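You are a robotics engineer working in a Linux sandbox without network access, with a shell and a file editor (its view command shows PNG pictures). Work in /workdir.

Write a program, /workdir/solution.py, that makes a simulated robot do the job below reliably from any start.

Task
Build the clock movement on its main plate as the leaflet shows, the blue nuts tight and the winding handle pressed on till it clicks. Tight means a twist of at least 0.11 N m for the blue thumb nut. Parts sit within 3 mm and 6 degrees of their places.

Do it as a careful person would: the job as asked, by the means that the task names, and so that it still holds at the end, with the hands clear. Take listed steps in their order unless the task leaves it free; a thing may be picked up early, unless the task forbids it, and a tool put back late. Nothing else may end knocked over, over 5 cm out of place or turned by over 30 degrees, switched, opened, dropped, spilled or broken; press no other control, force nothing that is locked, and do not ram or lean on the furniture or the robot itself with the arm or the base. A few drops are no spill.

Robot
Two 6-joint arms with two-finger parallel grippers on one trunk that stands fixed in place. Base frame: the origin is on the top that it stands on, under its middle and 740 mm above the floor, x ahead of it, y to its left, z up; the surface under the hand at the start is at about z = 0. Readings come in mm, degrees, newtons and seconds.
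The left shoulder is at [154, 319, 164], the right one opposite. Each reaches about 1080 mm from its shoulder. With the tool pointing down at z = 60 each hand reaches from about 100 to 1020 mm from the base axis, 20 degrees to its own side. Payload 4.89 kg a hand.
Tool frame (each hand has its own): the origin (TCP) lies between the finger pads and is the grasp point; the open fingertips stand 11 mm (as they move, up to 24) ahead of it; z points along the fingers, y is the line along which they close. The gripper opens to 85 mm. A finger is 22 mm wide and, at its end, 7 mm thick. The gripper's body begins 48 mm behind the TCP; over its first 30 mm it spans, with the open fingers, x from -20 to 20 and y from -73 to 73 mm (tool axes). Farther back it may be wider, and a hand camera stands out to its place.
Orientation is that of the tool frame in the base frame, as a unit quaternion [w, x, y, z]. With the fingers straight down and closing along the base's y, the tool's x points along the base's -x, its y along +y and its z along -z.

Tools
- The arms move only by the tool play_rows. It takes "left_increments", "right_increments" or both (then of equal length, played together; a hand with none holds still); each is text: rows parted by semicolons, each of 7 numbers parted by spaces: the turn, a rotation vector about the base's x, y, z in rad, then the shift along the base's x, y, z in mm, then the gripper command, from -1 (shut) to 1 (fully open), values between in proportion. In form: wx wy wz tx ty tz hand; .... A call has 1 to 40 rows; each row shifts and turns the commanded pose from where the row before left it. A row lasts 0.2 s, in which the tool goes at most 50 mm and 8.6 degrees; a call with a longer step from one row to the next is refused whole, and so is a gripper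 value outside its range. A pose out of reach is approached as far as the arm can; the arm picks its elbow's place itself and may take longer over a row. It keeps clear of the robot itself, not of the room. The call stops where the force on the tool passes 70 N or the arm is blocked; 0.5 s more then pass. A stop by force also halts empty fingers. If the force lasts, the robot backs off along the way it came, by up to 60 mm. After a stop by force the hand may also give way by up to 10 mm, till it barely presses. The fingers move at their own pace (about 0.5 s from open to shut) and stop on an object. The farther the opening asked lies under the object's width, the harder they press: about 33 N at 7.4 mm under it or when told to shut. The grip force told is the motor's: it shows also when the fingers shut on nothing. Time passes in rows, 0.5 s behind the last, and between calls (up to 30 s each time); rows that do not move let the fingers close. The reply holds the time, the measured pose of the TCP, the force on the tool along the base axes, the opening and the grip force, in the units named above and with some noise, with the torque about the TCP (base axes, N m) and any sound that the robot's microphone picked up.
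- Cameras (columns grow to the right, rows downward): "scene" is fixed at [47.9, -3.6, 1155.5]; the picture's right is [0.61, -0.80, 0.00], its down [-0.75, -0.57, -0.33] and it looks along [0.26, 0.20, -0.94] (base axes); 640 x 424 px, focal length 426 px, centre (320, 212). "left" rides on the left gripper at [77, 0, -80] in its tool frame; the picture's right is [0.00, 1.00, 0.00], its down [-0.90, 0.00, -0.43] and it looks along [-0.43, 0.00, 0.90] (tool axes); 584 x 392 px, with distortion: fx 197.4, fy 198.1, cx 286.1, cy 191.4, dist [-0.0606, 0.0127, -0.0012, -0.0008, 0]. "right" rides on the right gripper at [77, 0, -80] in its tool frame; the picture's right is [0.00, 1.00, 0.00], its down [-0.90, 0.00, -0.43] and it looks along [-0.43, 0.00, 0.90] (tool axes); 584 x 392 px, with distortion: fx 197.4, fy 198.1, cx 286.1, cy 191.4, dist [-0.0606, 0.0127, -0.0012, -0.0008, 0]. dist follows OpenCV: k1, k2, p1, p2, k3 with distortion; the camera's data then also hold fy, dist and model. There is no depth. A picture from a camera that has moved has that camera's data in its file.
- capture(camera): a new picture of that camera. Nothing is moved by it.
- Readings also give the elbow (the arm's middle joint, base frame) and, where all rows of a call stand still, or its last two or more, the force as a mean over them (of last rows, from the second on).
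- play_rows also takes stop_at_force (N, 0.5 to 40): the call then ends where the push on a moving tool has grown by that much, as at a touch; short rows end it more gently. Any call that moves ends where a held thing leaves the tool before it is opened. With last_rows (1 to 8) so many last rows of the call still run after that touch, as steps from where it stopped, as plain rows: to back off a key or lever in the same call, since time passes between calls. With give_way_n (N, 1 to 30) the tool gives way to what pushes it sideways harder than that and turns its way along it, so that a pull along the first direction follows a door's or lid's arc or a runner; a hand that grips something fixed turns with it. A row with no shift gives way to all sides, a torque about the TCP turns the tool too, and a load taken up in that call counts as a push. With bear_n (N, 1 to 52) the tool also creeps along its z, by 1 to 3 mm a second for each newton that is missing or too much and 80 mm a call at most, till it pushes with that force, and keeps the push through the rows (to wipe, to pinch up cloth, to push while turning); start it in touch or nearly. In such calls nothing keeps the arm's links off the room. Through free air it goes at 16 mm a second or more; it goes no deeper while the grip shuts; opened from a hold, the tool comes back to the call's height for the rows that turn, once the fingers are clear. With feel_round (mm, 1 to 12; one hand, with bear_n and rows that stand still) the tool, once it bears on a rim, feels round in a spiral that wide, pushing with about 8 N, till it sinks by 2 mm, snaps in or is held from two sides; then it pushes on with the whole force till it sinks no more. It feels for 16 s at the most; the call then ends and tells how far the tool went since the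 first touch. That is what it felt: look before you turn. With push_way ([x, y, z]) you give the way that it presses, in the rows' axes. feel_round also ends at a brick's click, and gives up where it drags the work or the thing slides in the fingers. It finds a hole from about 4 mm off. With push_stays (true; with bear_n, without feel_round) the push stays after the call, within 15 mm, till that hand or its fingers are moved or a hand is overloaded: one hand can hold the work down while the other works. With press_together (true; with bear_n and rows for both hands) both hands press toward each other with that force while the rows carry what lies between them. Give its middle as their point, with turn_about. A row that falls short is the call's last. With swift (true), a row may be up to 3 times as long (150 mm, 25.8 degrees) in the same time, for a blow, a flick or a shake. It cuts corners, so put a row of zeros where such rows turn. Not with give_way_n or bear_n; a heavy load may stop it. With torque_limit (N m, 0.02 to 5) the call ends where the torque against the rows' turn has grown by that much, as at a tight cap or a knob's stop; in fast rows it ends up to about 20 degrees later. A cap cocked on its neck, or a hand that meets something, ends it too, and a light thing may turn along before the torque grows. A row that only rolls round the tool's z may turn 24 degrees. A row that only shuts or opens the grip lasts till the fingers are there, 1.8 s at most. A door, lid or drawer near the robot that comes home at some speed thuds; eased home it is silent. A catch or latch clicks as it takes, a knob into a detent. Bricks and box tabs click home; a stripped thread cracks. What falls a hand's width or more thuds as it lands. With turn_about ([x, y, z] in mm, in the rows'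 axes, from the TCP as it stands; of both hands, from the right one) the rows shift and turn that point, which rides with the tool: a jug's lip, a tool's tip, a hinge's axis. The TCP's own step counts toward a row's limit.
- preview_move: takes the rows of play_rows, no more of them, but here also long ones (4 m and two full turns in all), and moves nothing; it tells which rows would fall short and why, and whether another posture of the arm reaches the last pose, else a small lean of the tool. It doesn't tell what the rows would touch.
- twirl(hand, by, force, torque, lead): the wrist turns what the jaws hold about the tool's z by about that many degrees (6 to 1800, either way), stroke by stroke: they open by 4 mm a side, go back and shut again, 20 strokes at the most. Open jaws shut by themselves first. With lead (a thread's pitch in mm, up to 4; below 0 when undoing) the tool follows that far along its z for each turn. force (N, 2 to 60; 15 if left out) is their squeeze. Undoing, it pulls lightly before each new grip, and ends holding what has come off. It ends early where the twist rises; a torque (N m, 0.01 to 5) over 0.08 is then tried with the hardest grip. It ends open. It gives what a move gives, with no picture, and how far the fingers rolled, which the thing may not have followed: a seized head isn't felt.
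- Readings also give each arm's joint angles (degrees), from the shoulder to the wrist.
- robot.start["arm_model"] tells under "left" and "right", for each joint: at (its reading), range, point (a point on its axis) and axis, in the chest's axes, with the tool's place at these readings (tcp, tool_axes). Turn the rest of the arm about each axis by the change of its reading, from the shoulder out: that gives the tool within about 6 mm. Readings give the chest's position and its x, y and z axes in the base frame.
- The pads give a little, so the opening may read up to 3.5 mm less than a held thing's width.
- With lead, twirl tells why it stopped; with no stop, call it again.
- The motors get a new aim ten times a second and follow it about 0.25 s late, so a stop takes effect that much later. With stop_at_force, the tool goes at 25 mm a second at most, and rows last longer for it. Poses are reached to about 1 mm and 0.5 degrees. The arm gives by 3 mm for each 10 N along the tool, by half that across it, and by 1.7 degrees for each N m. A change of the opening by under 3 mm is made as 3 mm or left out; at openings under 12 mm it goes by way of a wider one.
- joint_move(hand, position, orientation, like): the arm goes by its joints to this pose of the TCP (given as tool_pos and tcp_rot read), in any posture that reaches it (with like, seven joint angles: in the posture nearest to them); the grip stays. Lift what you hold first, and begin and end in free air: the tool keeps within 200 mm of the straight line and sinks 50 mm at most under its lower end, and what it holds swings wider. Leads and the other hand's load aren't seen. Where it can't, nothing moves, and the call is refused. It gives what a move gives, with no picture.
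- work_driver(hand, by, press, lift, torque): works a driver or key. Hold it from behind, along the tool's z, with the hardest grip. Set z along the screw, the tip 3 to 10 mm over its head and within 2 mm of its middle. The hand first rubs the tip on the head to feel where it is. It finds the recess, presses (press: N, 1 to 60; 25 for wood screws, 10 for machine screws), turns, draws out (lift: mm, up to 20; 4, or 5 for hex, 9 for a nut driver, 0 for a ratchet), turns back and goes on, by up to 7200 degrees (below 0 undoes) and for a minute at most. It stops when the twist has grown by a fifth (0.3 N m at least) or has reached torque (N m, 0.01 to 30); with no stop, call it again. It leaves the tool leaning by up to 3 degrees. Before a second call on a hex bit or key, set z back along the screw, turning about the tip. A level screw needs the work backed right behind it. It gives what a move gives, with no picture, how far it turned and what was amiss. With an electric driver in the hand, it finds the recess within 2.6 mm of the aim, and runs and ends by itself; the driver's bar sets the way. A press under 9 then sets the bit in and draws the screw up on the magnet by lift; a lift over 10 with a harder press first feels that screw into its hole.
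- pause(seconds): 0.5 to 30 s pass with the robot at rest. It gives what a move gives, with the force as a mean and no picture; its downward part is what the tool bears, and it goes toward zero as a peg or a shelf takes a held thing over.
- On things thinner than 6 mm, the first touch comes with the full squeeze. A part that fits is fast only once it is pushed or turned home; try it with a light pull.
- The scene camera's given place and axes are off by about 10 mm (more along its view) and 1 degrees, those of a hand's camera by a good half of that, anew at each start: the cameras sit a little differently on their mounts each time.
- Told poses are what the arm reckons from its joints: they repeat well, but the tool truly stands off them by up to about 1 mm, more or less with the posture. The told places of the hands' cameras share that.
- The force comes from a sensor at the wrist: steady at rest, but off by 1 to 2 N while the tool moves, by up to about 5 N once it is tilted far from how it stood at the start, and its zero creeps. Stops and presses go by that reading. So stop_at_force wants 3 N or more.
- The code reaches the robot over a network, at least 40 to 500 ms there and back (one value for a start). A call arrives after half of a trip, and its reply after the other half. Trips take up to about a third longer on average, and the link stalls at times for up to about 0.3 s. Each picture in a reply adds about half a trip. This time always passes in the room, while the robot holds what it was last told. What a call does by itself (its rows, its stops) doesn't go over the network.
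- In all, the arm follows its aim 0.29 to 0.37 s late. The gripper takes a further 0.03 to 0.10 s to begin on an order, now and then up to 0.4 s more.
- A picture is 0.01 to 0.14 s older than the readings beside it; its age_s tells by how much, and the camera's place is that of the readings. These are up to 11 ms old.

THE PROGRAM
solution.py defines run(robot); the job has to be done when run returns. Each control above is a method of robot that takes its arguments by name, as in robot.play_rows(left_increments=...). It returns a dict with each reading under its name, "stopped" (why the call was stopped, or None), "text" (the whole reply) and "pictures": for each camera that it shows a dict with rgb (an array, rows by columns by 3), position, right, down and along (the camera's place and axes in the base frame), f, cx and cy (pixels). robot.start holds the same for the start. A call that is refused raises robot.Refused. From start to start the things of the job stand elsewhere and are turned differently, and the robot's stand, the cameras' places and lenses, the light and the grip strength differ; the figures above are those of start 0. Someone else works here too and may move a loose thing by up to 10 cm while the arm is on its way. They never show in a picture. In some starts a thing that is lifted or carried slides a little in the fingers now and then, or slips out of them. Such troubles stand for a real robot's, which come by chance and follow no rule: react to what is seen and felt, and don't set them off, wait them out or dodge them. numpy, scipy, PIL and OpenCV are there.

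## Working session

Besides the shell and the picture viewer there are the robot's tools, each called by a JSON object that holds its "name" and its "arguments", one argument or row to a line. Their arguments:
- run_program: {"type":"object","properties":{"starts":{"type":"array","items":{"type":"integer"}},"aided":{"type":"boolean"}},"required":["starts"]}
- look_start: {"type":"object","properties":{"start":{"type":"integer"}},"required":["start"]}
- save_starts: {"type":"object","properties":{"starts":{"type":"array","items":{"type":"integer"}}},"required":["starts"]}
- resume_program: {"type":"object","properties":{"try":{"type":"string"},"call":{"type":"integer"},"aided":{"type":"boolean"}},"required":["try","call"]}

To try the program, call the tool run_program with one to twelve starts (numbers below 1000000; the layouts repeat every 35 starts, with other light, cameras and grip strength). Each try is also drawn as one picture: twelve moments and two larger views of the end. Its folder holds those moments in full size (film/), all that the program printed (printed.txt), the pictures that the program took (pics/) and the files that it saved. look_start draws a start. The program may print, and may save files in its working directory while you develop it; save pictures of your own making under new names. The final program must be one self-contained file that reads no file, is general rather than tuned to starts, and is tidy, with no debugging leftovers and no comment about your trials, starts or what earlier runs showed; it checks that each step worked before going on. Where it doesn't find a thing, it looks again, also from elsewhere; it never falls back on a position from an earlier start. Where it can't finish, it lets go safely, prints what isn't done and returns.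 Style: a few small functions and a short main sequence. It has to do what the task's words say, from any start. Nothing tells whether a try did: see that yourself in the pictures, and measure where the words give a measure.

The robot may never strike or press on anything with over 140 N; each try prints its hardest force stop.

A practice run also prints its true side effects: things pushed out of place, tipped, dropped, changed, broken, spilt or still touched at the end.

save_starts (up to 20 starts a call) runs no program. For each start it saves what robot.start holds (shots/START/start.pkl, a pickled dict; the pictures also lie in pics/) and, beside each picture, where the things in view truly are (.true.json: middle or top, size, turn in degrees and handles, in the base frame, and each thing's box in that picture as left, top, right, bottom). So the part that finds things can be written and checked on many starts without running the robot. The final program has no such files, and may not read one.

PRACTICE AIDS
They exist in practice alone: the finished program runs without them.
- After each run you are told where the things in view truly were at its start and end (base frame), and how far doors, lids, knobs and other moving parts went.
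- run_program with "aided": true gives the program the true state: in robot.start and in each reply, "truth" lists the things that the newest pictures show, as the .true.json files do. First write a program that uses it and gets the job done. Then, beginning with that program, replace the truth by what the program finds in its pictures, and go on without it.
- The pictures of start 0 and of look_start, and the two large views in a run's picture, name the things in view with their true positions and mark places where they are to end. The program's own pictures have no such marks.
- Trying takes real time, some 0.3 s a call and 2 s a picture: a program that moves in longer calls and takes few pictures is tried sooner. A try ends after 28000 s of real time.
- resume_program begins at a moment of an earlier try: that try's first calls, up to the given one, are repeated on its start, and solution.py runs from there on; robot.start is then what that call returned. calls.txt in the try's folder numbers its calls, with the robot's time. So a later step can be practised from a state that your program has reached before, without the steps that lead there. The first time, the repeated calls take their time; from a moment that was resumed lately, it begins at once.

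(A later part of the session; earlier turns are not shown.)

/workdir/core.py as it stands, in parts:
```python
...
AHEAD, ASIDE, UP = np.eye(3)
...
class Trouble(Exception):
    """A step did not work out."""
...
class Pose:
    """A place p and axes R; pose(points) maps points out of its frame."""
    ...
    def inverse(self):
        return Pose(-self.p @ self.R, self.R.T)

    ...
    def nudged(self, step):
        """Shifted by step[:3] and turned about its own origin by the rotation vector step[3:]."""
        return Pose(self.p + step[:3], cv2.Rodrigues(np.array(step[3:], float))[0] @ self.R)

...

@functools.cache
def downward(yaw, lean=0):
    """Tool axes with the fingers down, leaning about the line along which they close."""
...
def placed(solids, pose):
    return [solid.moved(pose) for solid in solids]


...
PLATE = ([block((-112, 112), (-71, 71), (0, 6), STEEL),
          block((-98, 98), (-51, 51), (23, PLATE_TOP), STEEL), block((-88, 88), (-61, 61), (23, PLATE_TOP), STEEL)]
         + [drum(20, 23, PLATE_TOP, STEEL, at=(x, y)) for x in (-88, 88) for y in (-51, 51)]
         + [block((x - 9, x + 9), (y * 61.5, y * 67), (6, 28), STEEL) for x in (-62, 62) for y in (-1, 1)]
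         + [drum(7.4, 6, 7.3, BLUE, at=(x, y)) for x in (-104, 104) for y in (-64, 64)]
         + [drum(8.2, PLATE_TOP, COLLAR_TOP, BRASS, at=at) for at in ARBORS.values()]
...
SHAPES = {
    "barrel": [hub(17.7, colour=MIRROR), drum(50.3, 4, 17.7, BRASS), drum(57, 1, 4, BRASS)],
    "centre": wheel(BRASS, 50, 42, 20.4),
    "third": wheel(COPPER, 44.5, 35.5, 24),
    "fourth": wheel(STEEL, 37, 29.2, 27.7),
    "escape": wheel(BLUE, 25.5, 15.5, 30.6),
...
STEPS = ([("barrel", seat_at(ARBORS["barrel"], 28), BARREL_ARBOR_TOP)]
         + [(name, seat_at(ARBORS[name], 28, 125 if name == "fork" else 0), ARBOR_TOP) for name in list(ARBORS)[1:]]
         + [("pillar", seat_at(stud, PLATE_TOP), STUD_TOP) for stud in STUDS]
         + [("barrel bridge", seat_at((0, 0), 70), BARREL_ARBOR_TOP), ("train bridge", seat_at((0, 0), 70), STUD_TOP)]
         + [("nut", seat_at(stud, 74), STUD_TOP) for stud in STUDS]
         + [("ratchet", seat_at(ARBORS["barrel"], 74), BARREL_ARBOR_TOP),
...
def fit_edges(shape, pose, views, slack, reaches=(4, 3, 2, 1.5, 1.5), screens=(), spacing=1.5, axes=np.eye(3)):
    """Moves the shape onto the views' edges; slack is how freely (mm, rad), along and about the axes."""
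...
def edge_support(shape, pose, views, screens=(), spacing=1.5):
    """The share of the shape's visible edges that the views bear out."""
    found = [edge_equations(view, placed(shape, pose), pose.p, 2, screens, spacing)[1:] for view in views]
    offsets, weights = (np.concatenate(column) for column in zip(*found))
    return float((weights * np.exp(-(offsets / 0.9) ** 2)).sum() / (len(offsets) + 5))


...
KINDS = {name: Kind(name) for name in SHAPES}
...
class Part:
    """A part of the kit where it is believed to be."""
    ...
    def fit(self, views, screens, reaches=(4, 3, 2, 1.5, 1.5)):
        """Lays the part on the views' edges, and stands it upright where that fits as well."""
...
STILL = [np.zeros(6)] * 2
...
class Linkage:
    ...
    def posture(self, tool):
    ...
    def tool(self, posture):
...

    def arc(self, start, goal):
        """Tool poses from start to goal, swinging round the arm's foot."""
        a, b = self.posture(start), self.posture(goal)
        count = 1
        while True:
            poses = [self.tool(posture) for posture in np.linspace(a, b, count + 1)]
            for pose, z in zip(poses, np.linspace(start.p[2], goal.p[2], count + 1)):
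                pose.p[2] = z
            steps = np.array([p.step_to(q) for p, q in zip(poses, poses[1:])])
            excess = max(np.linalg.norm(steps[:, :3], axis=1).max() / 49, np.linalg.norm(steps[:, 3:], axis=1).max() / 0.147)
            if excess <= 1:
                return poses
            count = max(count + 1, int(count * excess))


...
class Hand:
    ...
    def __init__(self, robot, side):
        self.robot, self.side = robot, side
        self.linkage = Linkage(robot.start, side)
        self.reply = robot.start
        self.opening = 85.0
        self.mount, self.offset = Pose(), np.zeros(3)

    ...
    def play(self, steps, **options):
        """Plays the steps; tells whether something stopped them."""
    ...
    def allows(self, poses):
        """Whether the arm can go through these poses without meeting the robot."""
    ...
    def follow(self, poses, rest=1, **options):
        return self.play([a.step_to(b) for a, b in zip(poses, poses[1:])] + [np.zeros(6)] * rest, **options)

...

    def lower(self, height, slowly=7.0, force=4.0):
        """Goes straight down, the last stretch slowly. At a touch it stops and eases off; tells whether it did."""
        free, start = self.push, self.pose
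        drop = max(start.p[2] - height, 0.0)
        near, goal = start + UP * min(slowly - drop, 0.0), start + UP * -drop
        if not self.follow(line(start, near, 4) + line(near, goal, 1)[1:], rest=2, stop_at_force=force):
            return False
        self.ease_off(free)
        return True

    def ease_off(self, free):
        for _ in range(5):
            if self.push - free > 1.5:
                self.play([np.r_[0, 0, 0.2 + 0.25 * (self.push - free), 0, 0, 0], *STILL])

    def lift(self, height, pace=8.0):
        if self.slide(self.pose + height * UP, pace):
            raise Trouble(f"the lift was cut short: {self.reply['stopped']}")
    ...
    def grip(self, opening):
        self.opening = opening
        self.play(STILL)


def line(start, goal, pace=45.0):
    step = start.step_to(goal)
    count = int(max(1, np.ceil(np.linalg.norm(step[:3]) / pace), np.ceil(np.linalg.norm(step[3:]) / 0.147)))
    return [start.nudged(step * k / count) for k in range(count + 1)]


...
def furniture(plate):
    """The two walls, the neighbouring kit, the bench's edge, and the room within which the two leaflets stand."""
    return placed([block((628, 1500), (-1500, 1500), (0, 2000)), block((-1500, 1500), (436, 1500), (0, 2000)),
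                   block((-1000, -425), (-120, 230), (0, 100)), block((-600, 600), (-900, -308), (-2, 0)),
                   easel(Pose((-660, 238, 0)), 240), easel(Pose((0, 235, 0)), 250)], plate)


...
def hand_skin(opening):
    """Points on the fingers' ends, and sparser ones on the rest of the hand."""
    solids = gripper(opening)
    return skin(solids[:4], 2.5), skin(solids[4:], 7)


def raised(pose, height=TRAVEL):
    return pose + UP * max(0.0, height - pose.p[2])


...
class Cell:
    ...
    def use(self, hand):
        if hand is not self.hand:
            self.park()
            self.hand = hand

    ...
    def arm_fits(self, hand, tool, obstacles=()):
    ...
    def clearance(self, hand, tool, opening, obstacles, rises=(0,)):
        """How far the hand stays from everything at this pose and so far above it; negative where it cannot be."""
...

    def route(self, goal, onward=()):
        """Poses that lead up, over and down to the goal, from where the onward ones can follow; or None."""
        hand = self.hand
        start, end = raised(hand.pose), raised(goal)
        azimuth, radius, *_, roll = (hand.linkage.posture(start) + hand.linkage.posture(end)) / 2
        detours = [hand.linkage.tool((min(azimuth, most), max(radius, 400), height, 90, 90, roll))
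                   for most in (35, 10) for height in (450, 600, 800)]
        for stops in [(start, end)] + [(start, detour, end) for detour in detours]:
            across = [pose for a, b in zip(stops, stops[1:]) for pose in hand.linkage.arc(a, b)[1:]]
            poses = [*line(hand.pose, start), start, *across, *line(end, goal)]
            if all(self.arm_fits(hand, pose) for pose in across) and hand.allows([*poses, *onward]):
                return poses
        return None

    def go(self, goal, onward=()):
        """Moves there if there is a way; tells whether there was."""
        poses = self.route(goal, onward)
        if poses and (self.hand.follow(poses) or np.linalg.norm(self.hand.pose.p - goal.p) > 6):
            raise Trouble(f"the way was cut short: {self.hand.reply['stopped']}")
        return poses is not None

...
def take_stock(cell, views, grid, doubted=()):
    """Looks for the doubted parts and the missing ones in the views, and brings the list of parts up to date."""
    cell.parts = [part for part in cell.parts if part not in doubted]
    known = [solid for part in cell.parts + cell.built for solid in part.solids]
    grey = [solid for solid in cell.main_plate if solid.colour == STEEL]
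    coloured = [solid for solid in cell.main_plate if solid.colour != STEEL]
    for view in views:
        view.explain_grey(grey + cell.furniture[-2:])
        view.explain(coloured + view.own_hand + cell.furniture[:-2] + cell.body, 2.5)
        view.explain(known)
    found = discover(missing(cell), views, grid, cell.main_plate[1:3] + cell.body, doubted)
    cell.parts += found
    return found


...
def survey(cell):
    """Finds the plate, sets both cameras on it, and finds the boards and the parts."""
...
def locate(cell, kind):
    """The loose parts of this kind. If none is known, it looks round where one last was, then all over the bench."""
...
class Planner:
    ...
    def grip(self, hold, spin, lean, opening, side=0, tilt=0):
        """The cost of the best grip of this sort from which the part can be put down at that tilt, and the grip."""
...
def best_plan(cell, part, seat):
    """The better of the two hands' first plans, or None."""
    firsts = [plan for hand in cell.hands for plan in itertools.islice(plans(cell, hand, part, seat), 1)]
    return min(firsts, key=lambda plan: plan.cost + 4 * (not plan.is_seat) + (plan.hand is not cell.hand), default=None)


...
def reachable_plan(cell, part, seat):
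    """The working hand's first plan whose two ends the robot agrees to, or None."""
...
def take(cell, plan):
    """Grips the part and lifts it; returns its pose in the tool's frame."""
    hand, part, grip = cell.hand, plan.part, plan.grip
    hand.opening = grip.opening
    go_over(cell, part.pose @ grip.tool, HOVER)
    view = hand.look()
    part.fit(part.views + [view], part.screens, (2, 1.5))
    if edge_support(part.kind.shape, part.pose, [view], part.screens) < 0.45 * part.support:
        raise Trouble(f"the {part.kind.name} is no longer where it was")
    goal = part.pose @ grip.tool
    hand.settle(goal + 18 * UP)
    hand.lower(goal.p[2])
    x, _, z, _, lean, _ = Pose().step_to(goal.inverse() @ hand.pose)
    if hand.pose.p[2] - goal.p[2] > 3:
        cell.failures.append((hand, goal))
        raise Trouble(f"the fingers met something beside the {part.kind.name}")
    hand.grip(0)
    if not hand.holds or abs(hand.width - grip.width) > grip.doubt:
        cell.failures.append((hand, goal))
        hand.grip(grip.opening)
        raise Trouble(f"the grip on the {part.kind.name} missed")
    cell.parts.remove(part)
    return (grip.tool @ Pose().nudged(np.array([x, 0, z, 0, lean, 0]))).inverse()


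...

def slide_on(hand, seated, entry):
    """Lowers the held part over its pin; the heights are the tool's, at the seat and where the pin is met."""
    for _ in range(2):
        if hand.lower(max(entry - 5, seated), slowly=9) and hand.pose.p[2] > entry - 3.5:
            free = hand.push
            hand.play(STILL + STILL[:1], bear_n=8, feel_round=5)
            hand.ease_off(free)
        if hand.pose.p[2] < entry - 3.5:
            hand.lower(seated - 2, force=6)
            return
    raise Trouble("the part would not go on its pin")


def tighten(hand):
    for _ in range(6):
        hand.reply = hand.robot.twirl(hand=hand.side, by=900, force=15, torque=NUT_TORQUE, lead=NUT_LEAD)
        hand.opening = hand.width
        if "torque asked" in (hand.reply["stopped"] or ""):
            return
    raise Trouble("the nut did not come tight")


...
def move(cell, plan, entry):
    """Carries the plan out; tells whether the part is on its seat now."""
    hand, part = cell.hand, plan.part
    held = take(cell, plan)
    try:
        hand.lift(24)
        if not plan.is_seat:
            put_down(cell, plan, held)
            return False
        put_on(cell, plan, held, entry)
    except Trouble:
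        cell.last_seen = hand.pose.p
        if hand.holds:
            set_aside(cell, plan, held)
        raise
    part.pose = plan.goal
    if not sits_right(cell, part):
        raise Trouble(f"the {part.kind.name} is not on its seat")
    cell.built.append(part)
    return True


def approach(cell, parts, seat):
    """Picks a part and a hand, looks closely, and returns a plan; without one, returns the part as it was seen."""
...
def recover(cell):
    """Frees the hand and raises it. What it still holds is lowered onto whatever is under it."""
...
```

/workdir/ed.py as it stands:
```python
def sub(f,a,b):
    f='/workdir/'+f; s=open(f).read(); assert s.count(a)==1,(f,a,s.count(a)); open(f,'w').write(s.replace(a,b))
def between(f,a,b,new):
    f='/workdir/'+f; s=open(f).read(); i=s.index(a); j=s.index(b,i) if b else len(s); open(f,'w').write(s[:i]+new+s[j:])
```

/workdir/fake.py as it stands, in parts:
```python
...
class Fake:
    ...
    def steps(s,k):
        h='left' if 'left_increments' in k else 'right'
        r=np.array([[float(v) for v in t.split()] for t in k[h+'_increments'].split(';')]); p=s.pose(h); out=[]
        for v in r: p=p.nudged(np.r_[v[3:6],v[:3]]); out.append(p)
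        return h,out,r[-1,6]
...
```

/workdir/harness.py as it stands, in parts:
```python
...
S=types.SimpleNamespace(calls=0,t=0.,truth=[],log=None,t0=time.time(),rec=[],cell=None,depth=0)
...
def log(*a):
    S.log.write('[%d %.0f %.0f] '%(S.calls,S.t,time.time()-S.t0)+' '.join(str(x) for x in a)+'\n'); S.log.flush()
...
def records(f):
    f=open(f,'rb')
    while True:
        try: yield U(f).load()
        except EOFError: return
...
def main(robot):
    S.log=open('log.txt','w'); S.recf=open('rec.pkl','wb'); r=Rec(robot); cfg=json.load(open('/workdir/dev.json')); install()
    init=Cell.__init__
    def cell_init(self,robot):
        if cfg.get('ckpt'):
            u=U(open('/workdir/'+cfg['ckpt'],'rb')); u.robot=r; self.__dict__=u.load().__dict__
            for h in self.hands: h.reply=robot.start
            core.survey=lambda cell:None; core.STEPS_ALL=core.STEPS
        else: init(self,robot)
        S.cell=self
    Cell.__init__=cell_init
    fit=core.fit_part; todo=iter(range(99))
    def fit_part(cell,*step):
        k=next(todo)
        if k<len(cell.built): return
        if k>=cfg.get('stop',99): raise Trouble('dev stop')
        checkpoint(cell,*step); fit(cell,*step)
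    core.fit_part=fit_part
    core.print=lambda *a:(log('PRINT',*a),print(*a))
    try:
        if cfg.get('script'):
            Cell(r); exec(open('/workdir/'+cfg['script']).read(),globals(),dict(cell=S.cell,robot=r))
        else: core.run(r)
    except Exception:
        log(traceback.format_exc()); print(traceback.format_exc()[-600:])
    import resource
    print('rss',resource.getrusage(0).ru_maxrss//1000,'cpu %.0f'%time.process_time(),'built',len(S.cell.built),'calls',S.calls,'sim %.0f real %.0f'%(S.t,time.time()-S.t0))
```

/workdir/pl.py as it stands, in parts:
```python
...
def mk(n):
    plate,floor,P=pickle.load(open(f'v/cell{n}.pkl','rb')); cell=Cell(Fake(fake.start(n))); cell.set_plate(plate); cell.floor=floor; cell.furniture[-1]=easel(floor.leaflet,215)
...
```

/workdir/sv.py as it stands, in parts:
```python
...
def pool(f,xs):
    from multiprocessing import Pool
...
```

View /workdir/v/m.png

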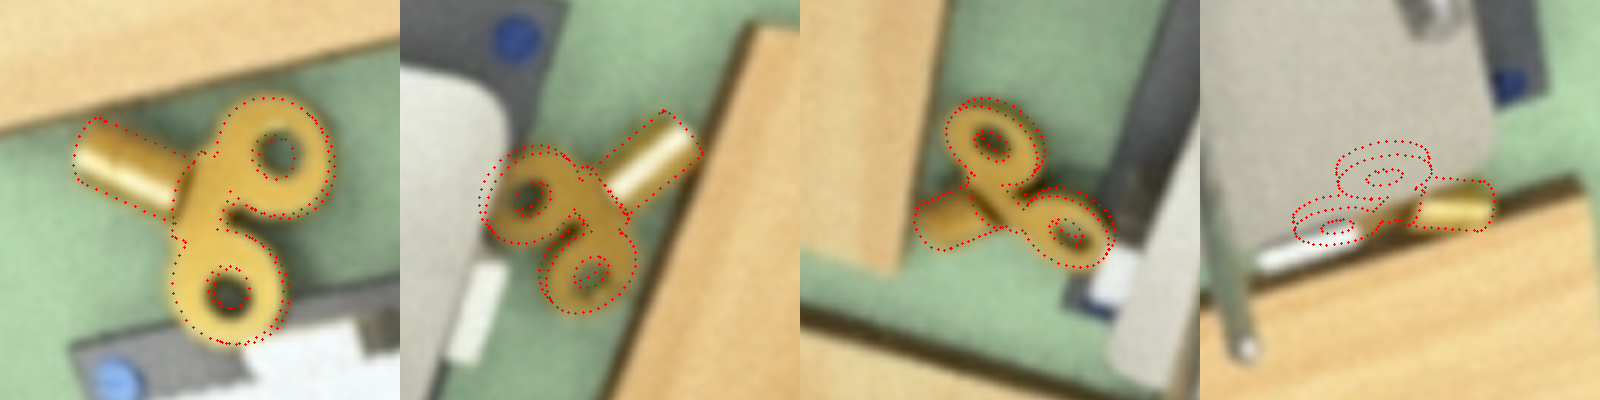

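```bash
cd /workdir && cat > e1.py <<'E'
from ed import *
A='src/40_arm.py'; C='src/50_cell.py'; S='src/55_survey.py'; B='src/70_build.py'; P='src/60_plan.py'; R='src/37_search.py'
sub(A,'def arc(self, start, goal):','def arc(self, start, goal, pace=49.0):')
sub(A,'''            excess = max(np.linalg.norm(steps[:, :3], axis=1).max() / 49, np.linalg.norm(steps[:, 3:], axis=1).max() / 0.147)
''','''            excess = (np.linalg.norm(steps.reshape(-1, 2, 3), axis=2) / (pace, 0.147)).max()
''')
sub(A,'''        self.opening = 85.0
''','''        self.opening, self.load = 85.0, None
''')
between(A,'    def lower(self','    def ease_off','''    def lower(self, height, slowly=7.0, force=4.0):
        """Goes straight down, the last stretch slowly, and tells whether it met something.

        A touch well above the height is only believed when it comes again.
        """
        free = self.push
        while True:
            start = self.pose
            drop = max(start.p[2] - height, 0.0)
            depths = [d for d in range(int(drop) + 1) if d % 4 == 0 or not 3 < d < drop - slowly] + [drop]
            if not self.follow([start + UP * -depth for depth in depths], rest=2, stop_at_force=force):
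                return False
            self.ease_off(free)
            if self.pose.p[2] > start.p[2] - 1.5 or self.pose.p[2] < height + 4.5:
                return True

''')
sub(A,'        self.opening = opening\n','        self.opening = min(opening, 85.0)\n')
between(C,'    def route(self','    def go(self','''    def skim(self, poses):
        """The poses at the least heights at which the hand and its load pass well over everything on the bench."""
        points = np.vstack([self.hand.load, *hand_skin(round(self.hand.width))])[::5]
        bounds, heights = np.array([solid.bounds for solid in self.obstacles()]), []
        for pose in poses:
            places = pose(points)[:, None]
            over = ((places[..., :2] > bounds[:, :2] - 18) & (places[..., :2] < bounds[:, 3:5] + 18)).all(-1)
            heights.append(pose.p[2] + 12 + (np.where(over, bounds[:, 5], 12) - places[..., 2]).max())
        return [Pose((*pose.p[:2], z), pose.R) for pose, z in zip(poses, ndimage.maximum_filter1d(heights, 3))]

    def crossings(self, goal):
        """Ways across to over the goal. A load is kept low where that can be done, so that it cannot fall far."""
        hand, obstacles = self.hand, self.obstacles()
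        start, end = raised(hand.pose), raised(goal)
        if hand.holds:
            low = self.skim(hand.linkage.arc(start, end, 25))
            if all(self.clearance(hand, pose, hand.width, obstacles) > 0.5 for pose in low):
                yield low
        azimuth, radius, *_, roll = (hand.linkage.posture(start) + hand.linkage.posture(end)) / 2
        detours = [hand.linkage.tool((min(azimuth, most), max(radius, 400), height, 90, 90, roll))
                   for most in (35, 10) for height in (450, 600, 800)]
        for stops in [(start, end)] + [(start, detour, end) for detour in detours]:
            across = [pose for a, b in zip(stops, stops[1:]) for pose in hand.linkage.arc(a, b)[1:]]
            if all(self.arm_fits(hand, pose) for pose in across):
                yield [start, *across]

    def route(self, goal, onward=()):
        """Poses that lead up, over and down to the goal, from where the onward ones can follow; or None."""
        for across in self.crossings(goal):
            stops = [self.hand.pose, *across, goal]
            poses = stops[:1] + [pose for a, b in zip(stops, stops[1:]) for pose in line(a, b, 49.5)[1:]]
            if self.hand.allows([*poses, *onward]):
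                return poses
        return None

''')
sub(A,'np.ceil(np.linalg.norm(step[3:]) / 0.147)))','np.ceil(np.linalg.norm(step[3:]) / 0.148)))')
sub(S,'''    cell.parts = [part for part in cell.parts if part not in doubted]
''','''    cell.parts = [Part(part.kind, part.pose) for part in cell.parts if part not in doubted]
''')
sub(S,'cell.main_plate[1:3] + cell.body, doubted)','cell.main_plate[1:3] + cell.body + cell.furniture[-1:], doubted)')
sub(B,'''    part.fit(part.views + [view], part.screens, (2, 1.5))
    if edge_support(part.kind.shape, part.pose, [view], part.screens) < 0.45 * part.support:
        raise Trouble(f"the {part.kind.name} is no longer where it was")
''','''    seen = Part(part.kind, part.pose).fit(part.views + [view], part.screens, (2, 1.5))
    if edge_support(part.kind.shape, seen.pose, [view], part.screens) < 0.45 * seen.support:
        raise Trouble(f"the {part.kind.name} is no longer where it was")
    part.pose += seen.middle - part.middle
''')
sub(B,'''    return (grip.tool @ Pose().nudged(np.array([x, 0, z, 0, lean, 0]))).inverse()
''','''    held = (grip.tool @ Pose().nudged(np.array([x, 0, z, 0, lean, 0]))).inverse()
    hand.load = held(part.kind.skin)
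    return held
''')
sub(B,'cell.built.append(part)','cell.built.append(Part(part.kind, part.pose))')
between(B,'def slide_on','def tighten','''def slide_on(hand, seated, entry):
    """Lowers the held part over its pin; the heights are the tool's, at the seat and where the pin is met."""
    for _ in range(3):
        if hand.pose.p[2] < entry - 4 or not hand.lower(max(entry - 5, seated - 2), slowly=9):
            hand.lower(seated - 2, force=6)
        if hand.holds and hand.pose.p[2] > seated + 2.5:
            free = hand.push
            hand.play(STILL + STILL[:1], bear_n=8, feel_round=5)
            hand.ease_off(free)
        if not hand.holds or hand.pose.p[2] < seated + 2.5:
            return
    raise Trouble("the part would not go on its pin")


''')
sub(P,'    @functools.cache\n    def grip(','    @functools.lru_cache(maxsize=5000)\n    def grip(')
E
python3 e1.py && ./build.sh && cat > t1.py <<'E'
import harness,glob,sys
from core import *
from sv import pool
np.set_printoptions(precision=2,suppress=True,linewidth=200)
def one(f):
    out=[]
    try:
      for r in harness.records(f):
        if r['tag']!='sits': continue
        v=r['view']; k=r['kind']; built=[s for kk,p in r['built'] for s in placed(kk.shape,p)]; me=placed(k.shape,r['pose'])
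        plate=fit_edges(PLATE,r['plate'],[v],(2,2,1,1e-5,1e-5,.003),(3,2,1.5,1.5),built+me,2); fix=plate@r['plate'].inverse()
        hs=np.r_[-3:12:1.,12:45:2.]; s=np.array([edge_support(k.shape,fix@r['pose']+h*UP,[v],built) for h in hs])
        n=len(r['built'])+1; neg=0
        if n<19:
            name,seat,_=STEPS[n]; neg=max(edge_support(SHAPES[name],plate@seat+h*UP,[v],built+me) for h in (-1,0,1))
        near=np.abs(hs)<=2
        out.append((k.name,hs[near][s[near].argmax()],s[near].max(),s[hs>3].max(),STEPS[min(n,18)][0],neg))
    except Exception as e: pass
    return out
R=[x for o in pool(one,glob.glob('runs/02[14]*/rec.pkl')) for x in o]
for name in SHAPES:
    a=np.array([x[1:4] for x in R if x[0]==name]); b=np.array([x[5] for x in R if x[4]==name] or [0])
    print(name,len(a),'h',a[:,0].min(),a[:,0].max(),'seat',np.sort(a[:,1])[:4],'ratio',np.sort(a[:,2]/a[:,1])[-3:],'absent',np.sort(b)[-4:])
E
export OMP_NUM_THREADS=1 OPENBLAS_NUM_THREADS=1; time python3 t1.py
```

```text
barrel 10 h -1.0 0.0 seat [0.48 0.54 0.55 0.55] ratio [0.8  0.82 0.82] absent [0]
centre 10 h -1.0 0.0 seat [0.49 0.5  0.55 0.56] ratio [0.6  0.62 0.64] absent [0.12 0.13 0.13 0.14]
third 10 h -1.0 0.0 seat [0.51 0.54 0.55 0.55] ratio [0.62 0.62 0.62] absent [0.17 0.18 0.18 0.2 ]
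fourth 10 h -1.0 1.0 seat [0.4  0.42 0.46 0.51] ratio [0.68 0.69 0.76] absent [0.17 0.18 0.19 0.21]
escape 10 h -2.0 1.0 seat [0.43 0.44 0.46 0.47] ratio [0.85 0.87 0.96] absent [0.21 0.22 0.22 0.24]
fork 9 h -1.0 1.0 seat [0.46 0.46 0.46 0.47] ratio [0.87 0.93 0.93] absent [0.23 0.24 0.24 0.27]
balance 8 h -1.0 0.0 seat [0.5  0.5  0.51 0.52] ratio [0.74 0.76 0.79] absent [0.1  0.1  0.11 0.13]
pillar 29 h -2.0 2.0 seat [0.47 0.47 0.48 0.5 ] ratio [0.98 0.98 1.03] absent [0.16 0.17 0.18 0.24]
nut 26 h 0.0 1.0 seat [0.54 0.55 0.57 0.58] ratio [0.54 0.57 0.71] absent [0.21 0.22 0.25 0.38]
ratchet 5 h 0.0 1.0 seat [0.53 0.56 0.57 0.63] ratio [0.56 0.69 0.71] absent [0.16 0.17 0.21 0.25]
handle 5 h -1.0 1.0 seat [0.59 0.64 0.65 0.72] ratio [0.9  0.92 0.95] absent [0.22 0.25 0.26 0.26]
barrel bridge 7 h 0.0 1.0 seat [0.51 0.53 0.54 0.54] ratio [0.78 0.81 0.94] absent [0.21 0.22 0.22 0.25]
train bridge 7 h 0.0 1.0 seat [0.56 0.6  0.61 0.63] ratio [0.77 0.78 0.79] absent [0.23 0.23 0.24 0.24]
real	0m13.234s
user	0m24.138s
sys	0m0.537s
```

```bash
cd /workdir && cat > s1.py <<'E'
core.survey(cell)
for i in range(21):
    kind=KINDS[("pillar","nut","centre")[i//7]]
    log('=== step',i,kind.name)
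    try:
        if i%7==0 or bad:
            parts=locate(cell,kind)
            if not parts: continue
            plan,part=core.approach(cell,parts,None)
        else:
            part.views=[]; plan=core.reachable_plan(cell,part,None)
        bad=False
        if plan: core.move(cell,plan,0)
    except Trouble as t:
        log('PRINT',t); core.recover(cell); bad=True
E
echo '{"script":"s1.py"}' > dev.json; python3 - <<'E'
from ed import *
sub('harness.py',"exec(open('/workdir/'+cfg['script']).read(),globals(),dict(cell=S.cell,robot=r))","exec(open('/workdir/'+cfg['script']).read(),dict(globals(),cell=S.cell,robot=r))")
E
cat > t1.py <<'E'
from sv import *
import pl,time
cell=pl.mk(8); h=cell.hand
for name,seat,entry in STEPS[:3]:
    p=[p for p in cell.parts if p.kind.name==name][0]; plan=best_plan(cell,p,cell.plate@seat); cell.use(plan.hand); h=cell.hand
    cell.go(p.pose@plan.grip.tool+24*UP); cell.parts.remove(p); h.load=plan.grip.tool.inverse()(p.kind.skin); h.opening=0; h.reply[h.side+'_grip_width']=12
    t=time.time(); r=cell.route(plan.goal@plan.grip.tool+(entry-28+12 if plan.is_seat else 20)*UP); print(name,time.time()-t,[tuple(int(x) for x in q.p) for q in r]); h.opening=30
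E
python3 t1.py
```

```text
barrel 0.08533906936645508 [(279, 286, 87), (279, 286, 78), (287, 273, 78), (294, 260, 78), (300, 245, 84), (305, 229, 84), (309, 212, 85), (312, 194, 85), (313, 176, 104), (313, 156, 104), (312, 136, 104), (310, 115, 104), (308, 104, 131), (306, 94, 157), (300, 72, 157), (292, 50, 157), (283, 27, 157), (283, 27, 158)]
centre 0.10686039924621582 [(349, 115, 71), (349, 115, 84), (347, 100, 86), (343, 85, 86), (341, 77, 114), (339, 70, 142), (335, 54, 144), (329, 38, 144), (322, 22, 147), (315, 6, 147), (306, -9, 147), (297, -25, 139), (287, -41, 139), (276, -58, 140), (263, -74, 140), (250, -90, 140), (236, -105, 129), (221, -121, 122), (204, -136, 91), (187, -151, 79), (169, -165, 77), (150, -179, 77), (130, -193, 77), (108, -206, 77), (108, -206, 73)]
third 0.06205892562866211 [(486, 190, 86), (486, 190, 92), (476, 169, 116), (465, 149, 116), (453, 130, 116), (440, 111, 116), (426, 93, 116), (411, 75, 109), (395, 59, 95), (387, 50, 123), (379, 42, 151), (361, 27, 151), (343, 12, 151), (325, -1, 151), (305, -13, 151), (285, -26, 143), (285, -26, 143)]
```

{"name": "run_program", "arguments": {
  "starts": [25,60,61,62,63,64],
  "aided": true
}}

```text
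start 25: the program ran to its end; ended at 1048 s after 609 calls; force stops 0; side effects: none; picture: runs/025_start25/film.png
truly, at the start (base frame, mm): mainspring barrel middle [101.0, -47.0, 21.0], turned 8.0 degrees; third wheel middle [164.0, -209.0, 21.0], turned 178.0 degrees; fourth wheel middle [397.0, -151.0, 29.0], turned -130.0 degrees; escape wheel middle [349.0, -48.0, 29.0], turned 111.0 degrees; pallet fork middle [398.0, 14.0, 21.0], turned 14.0 degrees; balance wheel middle [273.0, -194.0, 16.0], turned 32.0 degrees; ratchet wheel middle [449.0, 18.0, 6.0], turned 73.0 degrees; barrel bridge middle [328.0, -556.0, 20.0], turned -75.0 degrees; train bridge middle [173.0, -621.0, 20.0], turned -75.0 degrees; brass pillar middle [497.0, -440.0, 30.0], turned -174.0 degrees; brass pillar middle [491.0, -400.0, 30.0], turned 145.0 degrees; brass pillar middle [521.0, -365.0, 16.0], turned 88.0 degrees; brass pillar middle [327.0, -436.0, 28.0], turned -13.0 degrees; blue thumb nut middle [438.0, -374.0, 15.0], turned 68.0 degrees; blue thumb nut middle [363.0, -328.0, 13.0], turned 156.0 degrees; blue thumb nut middle [472.0, -488.0, 7.0], turned 91.0 degrees
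truly, at the end (base frame, mm): mainspring barrel middle [101.0, -47.0, 21.0], turned 8.0 degrees; centre wheel middle [69.0, -259.0, 21.0], turned 52.0 degrees; third wheel middle [164.0, -209.0, 21.0], turned 178.0 degrees; fourth wheel middle [397.0, -151.0, 29.0], turned -130.0 degrees; balance wheel middle [273.0, -194.0, 16.0], turned 32.0 degrees; barrel bridge middle [328.0, -556.0, 20.0], turned -75.0 degrees; brass pillar middle [521.0, -365.0, 16.0], turned 88.0 degrees; brass pillar middle [327.0, -436.0, 28.0], turned -13.0 degrees; blue thumb nut middle [467.0, -615.0, 7.0], turned 82.0 degrees; blue thumb nut middle [363.0, -328.0, 13.0], turned 156.0 degrees; blue thumb nut middle [181.0, -267.0, 7.0], turned -166.0 degrees; winding handle middle [210.0, -407.0, 5.0], turned -15.0 degrees; wheel board middle [355.0, -94.0, 11.0], turned -90.0 degrees; pillar board middle [448.0, -330.0, 11.0], turned -90.0 degrees; bridge board middle [254.0, -599.0, 9.0], turned -75.0 degrees
rss 385 cpu 106 built 0 calls 609 sim 1048 real 976

start 60: the program ran to its end; ended at 6 s after 9 calls; force stops 0; side effects: none; picture: runs/025_start60/film.png
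truly, at the start (base frame, mm): mainspring barrel middle [101.0, -47.0, 21.0], turned 8.0 degrees; centre wheel middle [199.0, -348.0, 18.0], turned 144.0 degrees; third wheel middle [164.0, -209.0, 21.0], turned 178.0 degrees; fourth wheel middle [397.0, -151.0, 29.0], turned -130.0 degrees; escape wheel middle [349.0, -48.0, 29.0], turned 111.0 degrees; pallet fork middle [398.0, 14.0, 21.0], turned 14.0 degrees; balance wheel middle [273.0, -194.0, 16.0], turned 32.0 degrees; ratchet wheel middle [449.0, 18.0, 6.0], turned 73.0 degrees; barrel bridge middle [327.0, -556.0, 20.0], turned -75.0 degrees; train bridge middle [173.0, -621.0, 20.0], turned -75.0 degrees; brass pillar middle [497.0, -440.0, 30.0], turned -174.0 degrees; brass pillar middle [491.0, -400.0, 30.0], turned 145.0 degrees; brass pillar middle [521.0, -365.0, 16.0], turned 88.0 degrees; brass pillar middle [327.0, -436.0, 28.0], turned -13.0 degrees; blue thumb nut middle [438.0, -374.0, 15.0], turned 68.0 degrees; blue thumb nut middle [363.0, -328.0, 13.0], turned 156.0 degrees
truly, at the end (base frame, mm): mainspring barrel middle [101.0, -47.0, 21.0], turned 8.0 degrees; centre wheel middle [199.0, -348.0, 18.0], turned 144.0 degrees; third wheel middle [164.0, -209.0, 21.0], turned 178.0 degrees; fourth wheel middle [397.0, -151.0, 29.0], turned -130.0 degrees; escape wheel middle [349.0, -48.0, 29.0], turned 111.0 degrees; pallet fork middle [398.0, 14.0, 21.0], turned 14.0 degrees; balance wheel middle [273.0, -194.0, 16.0], turned 32.0 degrees; ratchet wheel middle [449.0, 18.0, 6.0], turned 73.0 degrees; barrel bridge middle [327.0, -556.0, 20.0], turned -75.0 degrees; train bridge middle [173.0, -621.0, 20.0], turned -75.0 degrees; brass pillar middle [497.0, -440.0, 30.0], turned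 -174.0 degrees; brass pillar middle [491.0, -400.0, 30.0], turned 145.0 degrees; brass pillar middle [521.0, -365.0, 16.0], turned 88.0 degrees; brass pillar middle [327.0, -436.0, 28.0], turned -13.0 degrees; blue thumb nut middle [438.0, -374.0, 15.0], turned 68.0 degrees; blue thumb nut middle [363.0, -328.0, 13.0], turned 156.0 degrees
; exec(open('/workdir/'+cfg['script']).read(),dict(globals(),cell=S.cell,robot=r))
             ~~~~^^^^^^^^^^^^^^^^^^^^^^^^^^^^^^^^^^^^^^^^^^^^^^^^^^^^^^^^^^^^^^^^^^^^^^^^^^^^
  File "<string>", line 1, in <module>
  File "/workdir/harness.py", line 53, in g
    r=f(*a,**k)
  File "/workdir/core.py", line 1271, in survey
    cell.use(left)
    ~~~~~~~~^^^^^^
  File "/workdir/core.py", line 1114, in use
    self.park()
    ~~~~~~~~~^^
  File "/workdir/core.py", line 1110, in park
    raise Trouble(f"the {self.hand.side} arm could not be parked")
core.Trouble: the right arm could not be parked

rss 92 cpu 1 built 0 calls 9 sim 5 real 5

start 61: the program ran to its end; ended at 1034 s after 589 calls; force stops 0; side effects: none; picture: runs/025_start61/film.png
truly, at the start (base frame, mm): mainspring barrel middle [156.0, 255.0, 21.0], turned -109.0 degrees; centre wheel middle [164.0, 45.0, 21.0], turned 180.0 degrees; third wheel middle [369.0, 315.0, 16.0], turned 153.0 degrees; fourth wheel middle [463.0, 143.0, 29.0], turned 174.0 degrees; escape wheel middle [421.0, 213.0, 29.0], turned 119.0 degrees; pallet fork middle [533.0, 279.0, 21.0], turned -68.0 degrees; balance wheel middle [402.0, 158.0, 29.0], turned -90.0 degrees; ratchet wheel middle [450.0, 301.0, 11.0], turned -34.0 degrees; barrel bridge middle [437.0, -248.0, 20.0], turned -90.0 degrees; train bridge middle [271.0, -270.0, 20.0], turned -90.0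 degrees; brass pillar middle [378.0, 29.0, 22.0], turned -4.0 degrees; brass pillar middle [390.0, -130.0, 22.0], turned -107.0 degrees; brass pillar middle [461.0, 62.0, 30.0], turned -113.0 degrees; brass pillar middle [161.0, -49.0, 22.0], turned 21.0 degrees; blue thumb nut middle [496.0, 28.0, 15.0], turned -173.0 degrees; blue thumb nut middle [481.0, -32.0, 15.0], turned -162.0 degrees
truly, at the end (base frame, mm): mainspring barrel middle [156.0, 255.0, 21.0], turned -109.0 degrees; centre wheel middle [139.0, 133.0, 21.0], turned -172.0 degrees; third wheel middle [369.0, 315.0, 16.0], turned 153.0 degrees; fourth wheel middle [463.0, 143.0, 29.0], turned 174.0 degrees; escape wheel middle [421.0, 213.0, 29.0], turned 119.0 degrees; pallet fork middle [533.0, 279.0, 21.0], turned -68.0 degrees; balance wheel middle [402.0, 158.0, 29.0], turned -90.0 degrees; ratchet wheel middle [450.0, 301.0, 11.0], turned -34.0 degrees; barrel bridge middle [437.0, -248.0, 20.0], turned -90.0 degrees; train bridge middle [271.0, -270.0, 20.0], turned -90.0 degrees; brass pillar middle [378.0, 29.0, 22.0], turned -4.0 degrees; brass pillar middle [458.0, -425.0, 22.0], turned 174.0 degrees; brass pillar middle [461.0, 62.0, 30.0], turned -113.0 degrees; brass pillar middle [161.0, -49.0, 22.0], turned 21.0 degrees; blue thumb nut middle [496.0, 28.0, 15.0], turned -173.0 degrees; blue thumb nut middle [59.0, 203.0, 7.0], turned 137.0 degrees
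rss 377 cpu 73 built 0 calls 589 sim 1034 real 962

start 62: the program ran to its end; ended at 996 s after 746 calls; force stops 0; side effects: none; picture: runs/025_start62/film.png
truly, at the start (base frame, mm): mainspring barrel middle [109.0, 253.0, 21.0], turned -5.0 degrees; centre wheel middle [129.0, 57.0, 21.0], turned -18.0 degrees; third wheel middle [385.0, 272.0, 29.0], turned 129.0 degrees; fourth wheel middle [258.0, 258.0, 29.0], turned 148.0 degrees; escape wheel middle [272.0, 202.0, 21.0], turned -125.0 degrees; pallet fork middle [276.0, 313.0, 29.0], turned 85.0 degrees; balance wheel middle [483.0, 248.0, 29.0], turned -40.0 degrees; ratchet wheel middle [280.0, 376.0, 14.0], turned -67.0 degrees; barrel bridge middle [418.0, -180.0, 20.0], turned -99.0 degrees; train bridge middle [250.0, -177.0, 20.0], turned -99.0 degrees; brass pillar middle [359.0, 206.0, 11.0], turned -150.0 degrees; brass pillar middle [150.0, 167.0, 22.0], turned -145.0 degrees; brass pillar middle [478.0, 170.0, 30.0], turned 7.0 degrees; brass pillar middle [535.0, -169.0, 22.0], turned 88.0 degrees; blue thumb nut middle [508.0, -44.0, 9.0], turned 149.0 degrees; blue thumb nut middle [534.0, 422.0, 7.0], turned -112.0 degrees
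truly, at the end (base frame, mm): mainspring barrel middle [109.0, 253.0, 21.0], turned -5.0 degrees; centre wheel middle [149.0, -1.0, 21.0], turned 7.0 degrees; third wheel middle [385.0, 272.0, 29.0], turned 129.0 degrees; fourth wheel middle [258.0, 258.0, 29.0], turned 148.0 degrees; escape wheel middle [272.0, 202.0, 21.0], turned -125.0 degrees; pallet fork middle [276.0, 313.0, 29.0], turned 85.0 degrees; balance wheel middle [483.0, 248.0, 29.0], turned -40.0 degrees; ratchet wheel middle [280.0, 376.0, 14.0], turned -67.0 degrees; barrel bridge middle [418.0, -180.0, 20.0], turned -99.0 degrees; train bridge middle [250.0, -177.0, 20.0], turned -99.0 degrees; brass pillar middle [359.0, 206.0, 11.0], turned -150.0 degrees; brass pillar middle [150.0, 167.0, 22.0], turned -145.0 degrees; brass pillar middle [478.0, 170.0, 30.0], turned 7.0 degrees; brass pillar middle [474.0, -341.0, 22.0], turned 69.0 degrees; blue thumb nut middle [508.0, -44.0, 9.0], turned 149.0 degrees; blue thumb nut middle [534.0, 422.0, 7.0], turned -112.0 degrees
rss 383 cpu 80 built 0 calls 746 sim 996 real 958

start 63: the program ran to its end; ended at 1066 s after 655 calls; force stops 0; side effects: none; picture: runs/025_start63/film.png
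truly, at the start (base frame, mm): mainspring barrel middle [320.0, 276.0, 29.0], turned 108.0 degrees; centre wheel middle [215.0, 60.0, 21.0], turned -59.0 degrees; third wheel middle [355.0, 176.0, 29.0], turned -81.0 degrees; fourth wheel middle [523.0, 303.0, 21.0], turned -24.0 degrees; escape wheel middle [342.0, 100.0, 21.0], turned 2.0 degrees; pallet fork middle [449.0, 313.0, 21.0], turned -11.0 degrees; balance wheel middle [259.0, 199.0, 29.0], turned -112.0 degrees; ratchet wheel middle [442.0, 162.0, 14.0], turned -150.0 degrees; barrel bridge middle [362.0, -287.0, 20.0], turned -95.0 degrees; train bridge middle [195.0, -293.0, 20.0], turned -95.0 degrees; brass pillar middle [480.0, -152.0, 30.0], turned -132.0 degrees; brass pillar middle [165.0, 104.0, 22.0], turned 84.0 degrees; brass pillar middle [484.0, 92.0, 22.0], turned 93.0 degrees; brass pillar middle [432.0, 13.0, 30.0], turned 100.0 degrees; blue thumb nut middle [209.0, -71.0, 7.0], turned -172.0 degrees; blue thumb nut middle [106.0, 186.0, 7.0], turned -125.0 degrees
truly, at the end (base frame, mm): mainspring barrel middle [320.0, 276.0, 29.0], turned 108.0 degrees; centre wheel middle [161.0, 257.0, 21.0], turned -100.0 degrees; third wheel middle [355.0, 176.0, 29.0], turned -81.0 degrees; fourth wheel middle [523.0, 303.0, 21.0], turned -24.0 degrees; escape wheel middle [342.0, 100.0, 21.0], turned 2.0 degrees; pallet fork middle [449.0, 313.0, 21.0], turned -11.0 degrees; balance wheel middle [259.0, 199.0, 29.0], turned -112.0 degrees; ratchet wheel middle [442.0, 162.0, 14.0], turned -150.0 degrees; brass pillar middle [476.0, -334.0, 22.0], turned 144.0 degrees; brass pillar middle [165.0, 104.0, 22.0], turned 84.0 degrees; brass pillar middle [484.0, 92.0, 22.0], turned 93.0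 degrees; brass pillar middle [452.0, -198.0, 22.0], turned 69.0 degrees; blue thumb nut middle [209.0, -71.0, 7.0], turned -172.0 degrees; blue thumb nut middle [106.0, 186.0, 7.0], turned -125.0 degrees; blue thumb nut middle [174.0, -25.0, 7.0], turned -110.0 degrees; blue thumb nut middle [60.0, 117.0, 7.0], turned -26.0 degrees
rss 386 cpu 84 built 0 calls 655 sim 1066 real 1002

start 64: the program ran to its end; ended at 1031 s after 593 calls; force stops 0; side effects: none; picture: runs/025_start64/film.png
truly, at the start (base frame, mm): mainspring barrel middle [188.0, 204.0, 25.0], turned -49.0 degrees; centre wheel middle [494.0, 233.0, 29.0], turned -76.0 degrees; third wheel middle [294.0, 84.0, 19.0], turned 51.0 degrees; fourth wheel middle [348.0, 256.0, 29.0], turned -118.0 degrees; escape wheel middle [292.0, 169.0, 29.0], turned -116.0 degrees; pallet fork middle [246.0, 107.0, 12.0], turned -176.0 degrees; balance wheel middle [380.0, 184.0, 29.0], turned -107.0 degrees; ratchet wheel middle [515.0, 302.0, 6.0], turned -32.0 degrees; barrel bridge middle [440.0, -244.0, 20.0], turned -90.0 degrees; train bridge middle [274.0, -266.0, 20.0], turned -90.0 degrees; brass pillar middle [384.0, 15.0, 22.0], turned 91.0 degrees; brass pillar middle [426.0, 75.0, 30.0], turned 159.0 degrees; brass pillar middle [497.0, -106.0, 30.0], turned -37.0 degrees; brass pillar middle [304.0, -151.0, 22.0], turned 103.0 degrees; blue thumb nut middle [375.0, -38.0, 7.0], turned -177.0 degrees; blue thumb nut middle [119.0, -21.0, 7.0], turned -96.0 degrees
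truly, at the end (base frame, mm): mainspring barrel middle [188.0, 204.0, 25.0], turned -49.0 degrees; centre wheel middle [106.0, 157.0, 21.0], turned 37.0 degrees; third wheel middle [294.0, 84.0, 19.0], turned 51.0 degrees; fourth wheel middle [348.0, 256.0, 29.0], turned -118.0 degrees; escape wheel middle [292.0, 169.0, 29.0], turned -116.0 degrees; pallet fork middle [246.0, 107.0, 12.0], turned -176.0 degrees; balance wheel middle [380.0, 184.0, 29.0], turned -107.0 degrees; ratchet wheel middle [515.0, 302.0, 6.0], turned -32.0 degrees; barrel bridge middle [440.0, -244.0, 20.0], turned -90.0 degrees; brass pillar middle [384.0, 15.0, 22.0], turned 91.0 degrees; brass pillar middle [426.0, 75.0, 30.0], turned 159.0 degrees; brass pillar middle [75.0, 226.0, 22.0], turned 11.0 degrees; blue thumb nut middle [375.0, -38.0, 7.0], turned -177.0 degrees; blue thumb nut middle [119.0, -21.0, 7.0], turned -96.0 degrees; blue thumb nut middle [80.0, 76.0, 7.0], turned -89.0 degrees; blue thumb nut middle [173.0, -241.0, 7.0], turned 156.0 degrees
rss 384 cpu 74 built 0 calls 593 sim 1031 real 939
```

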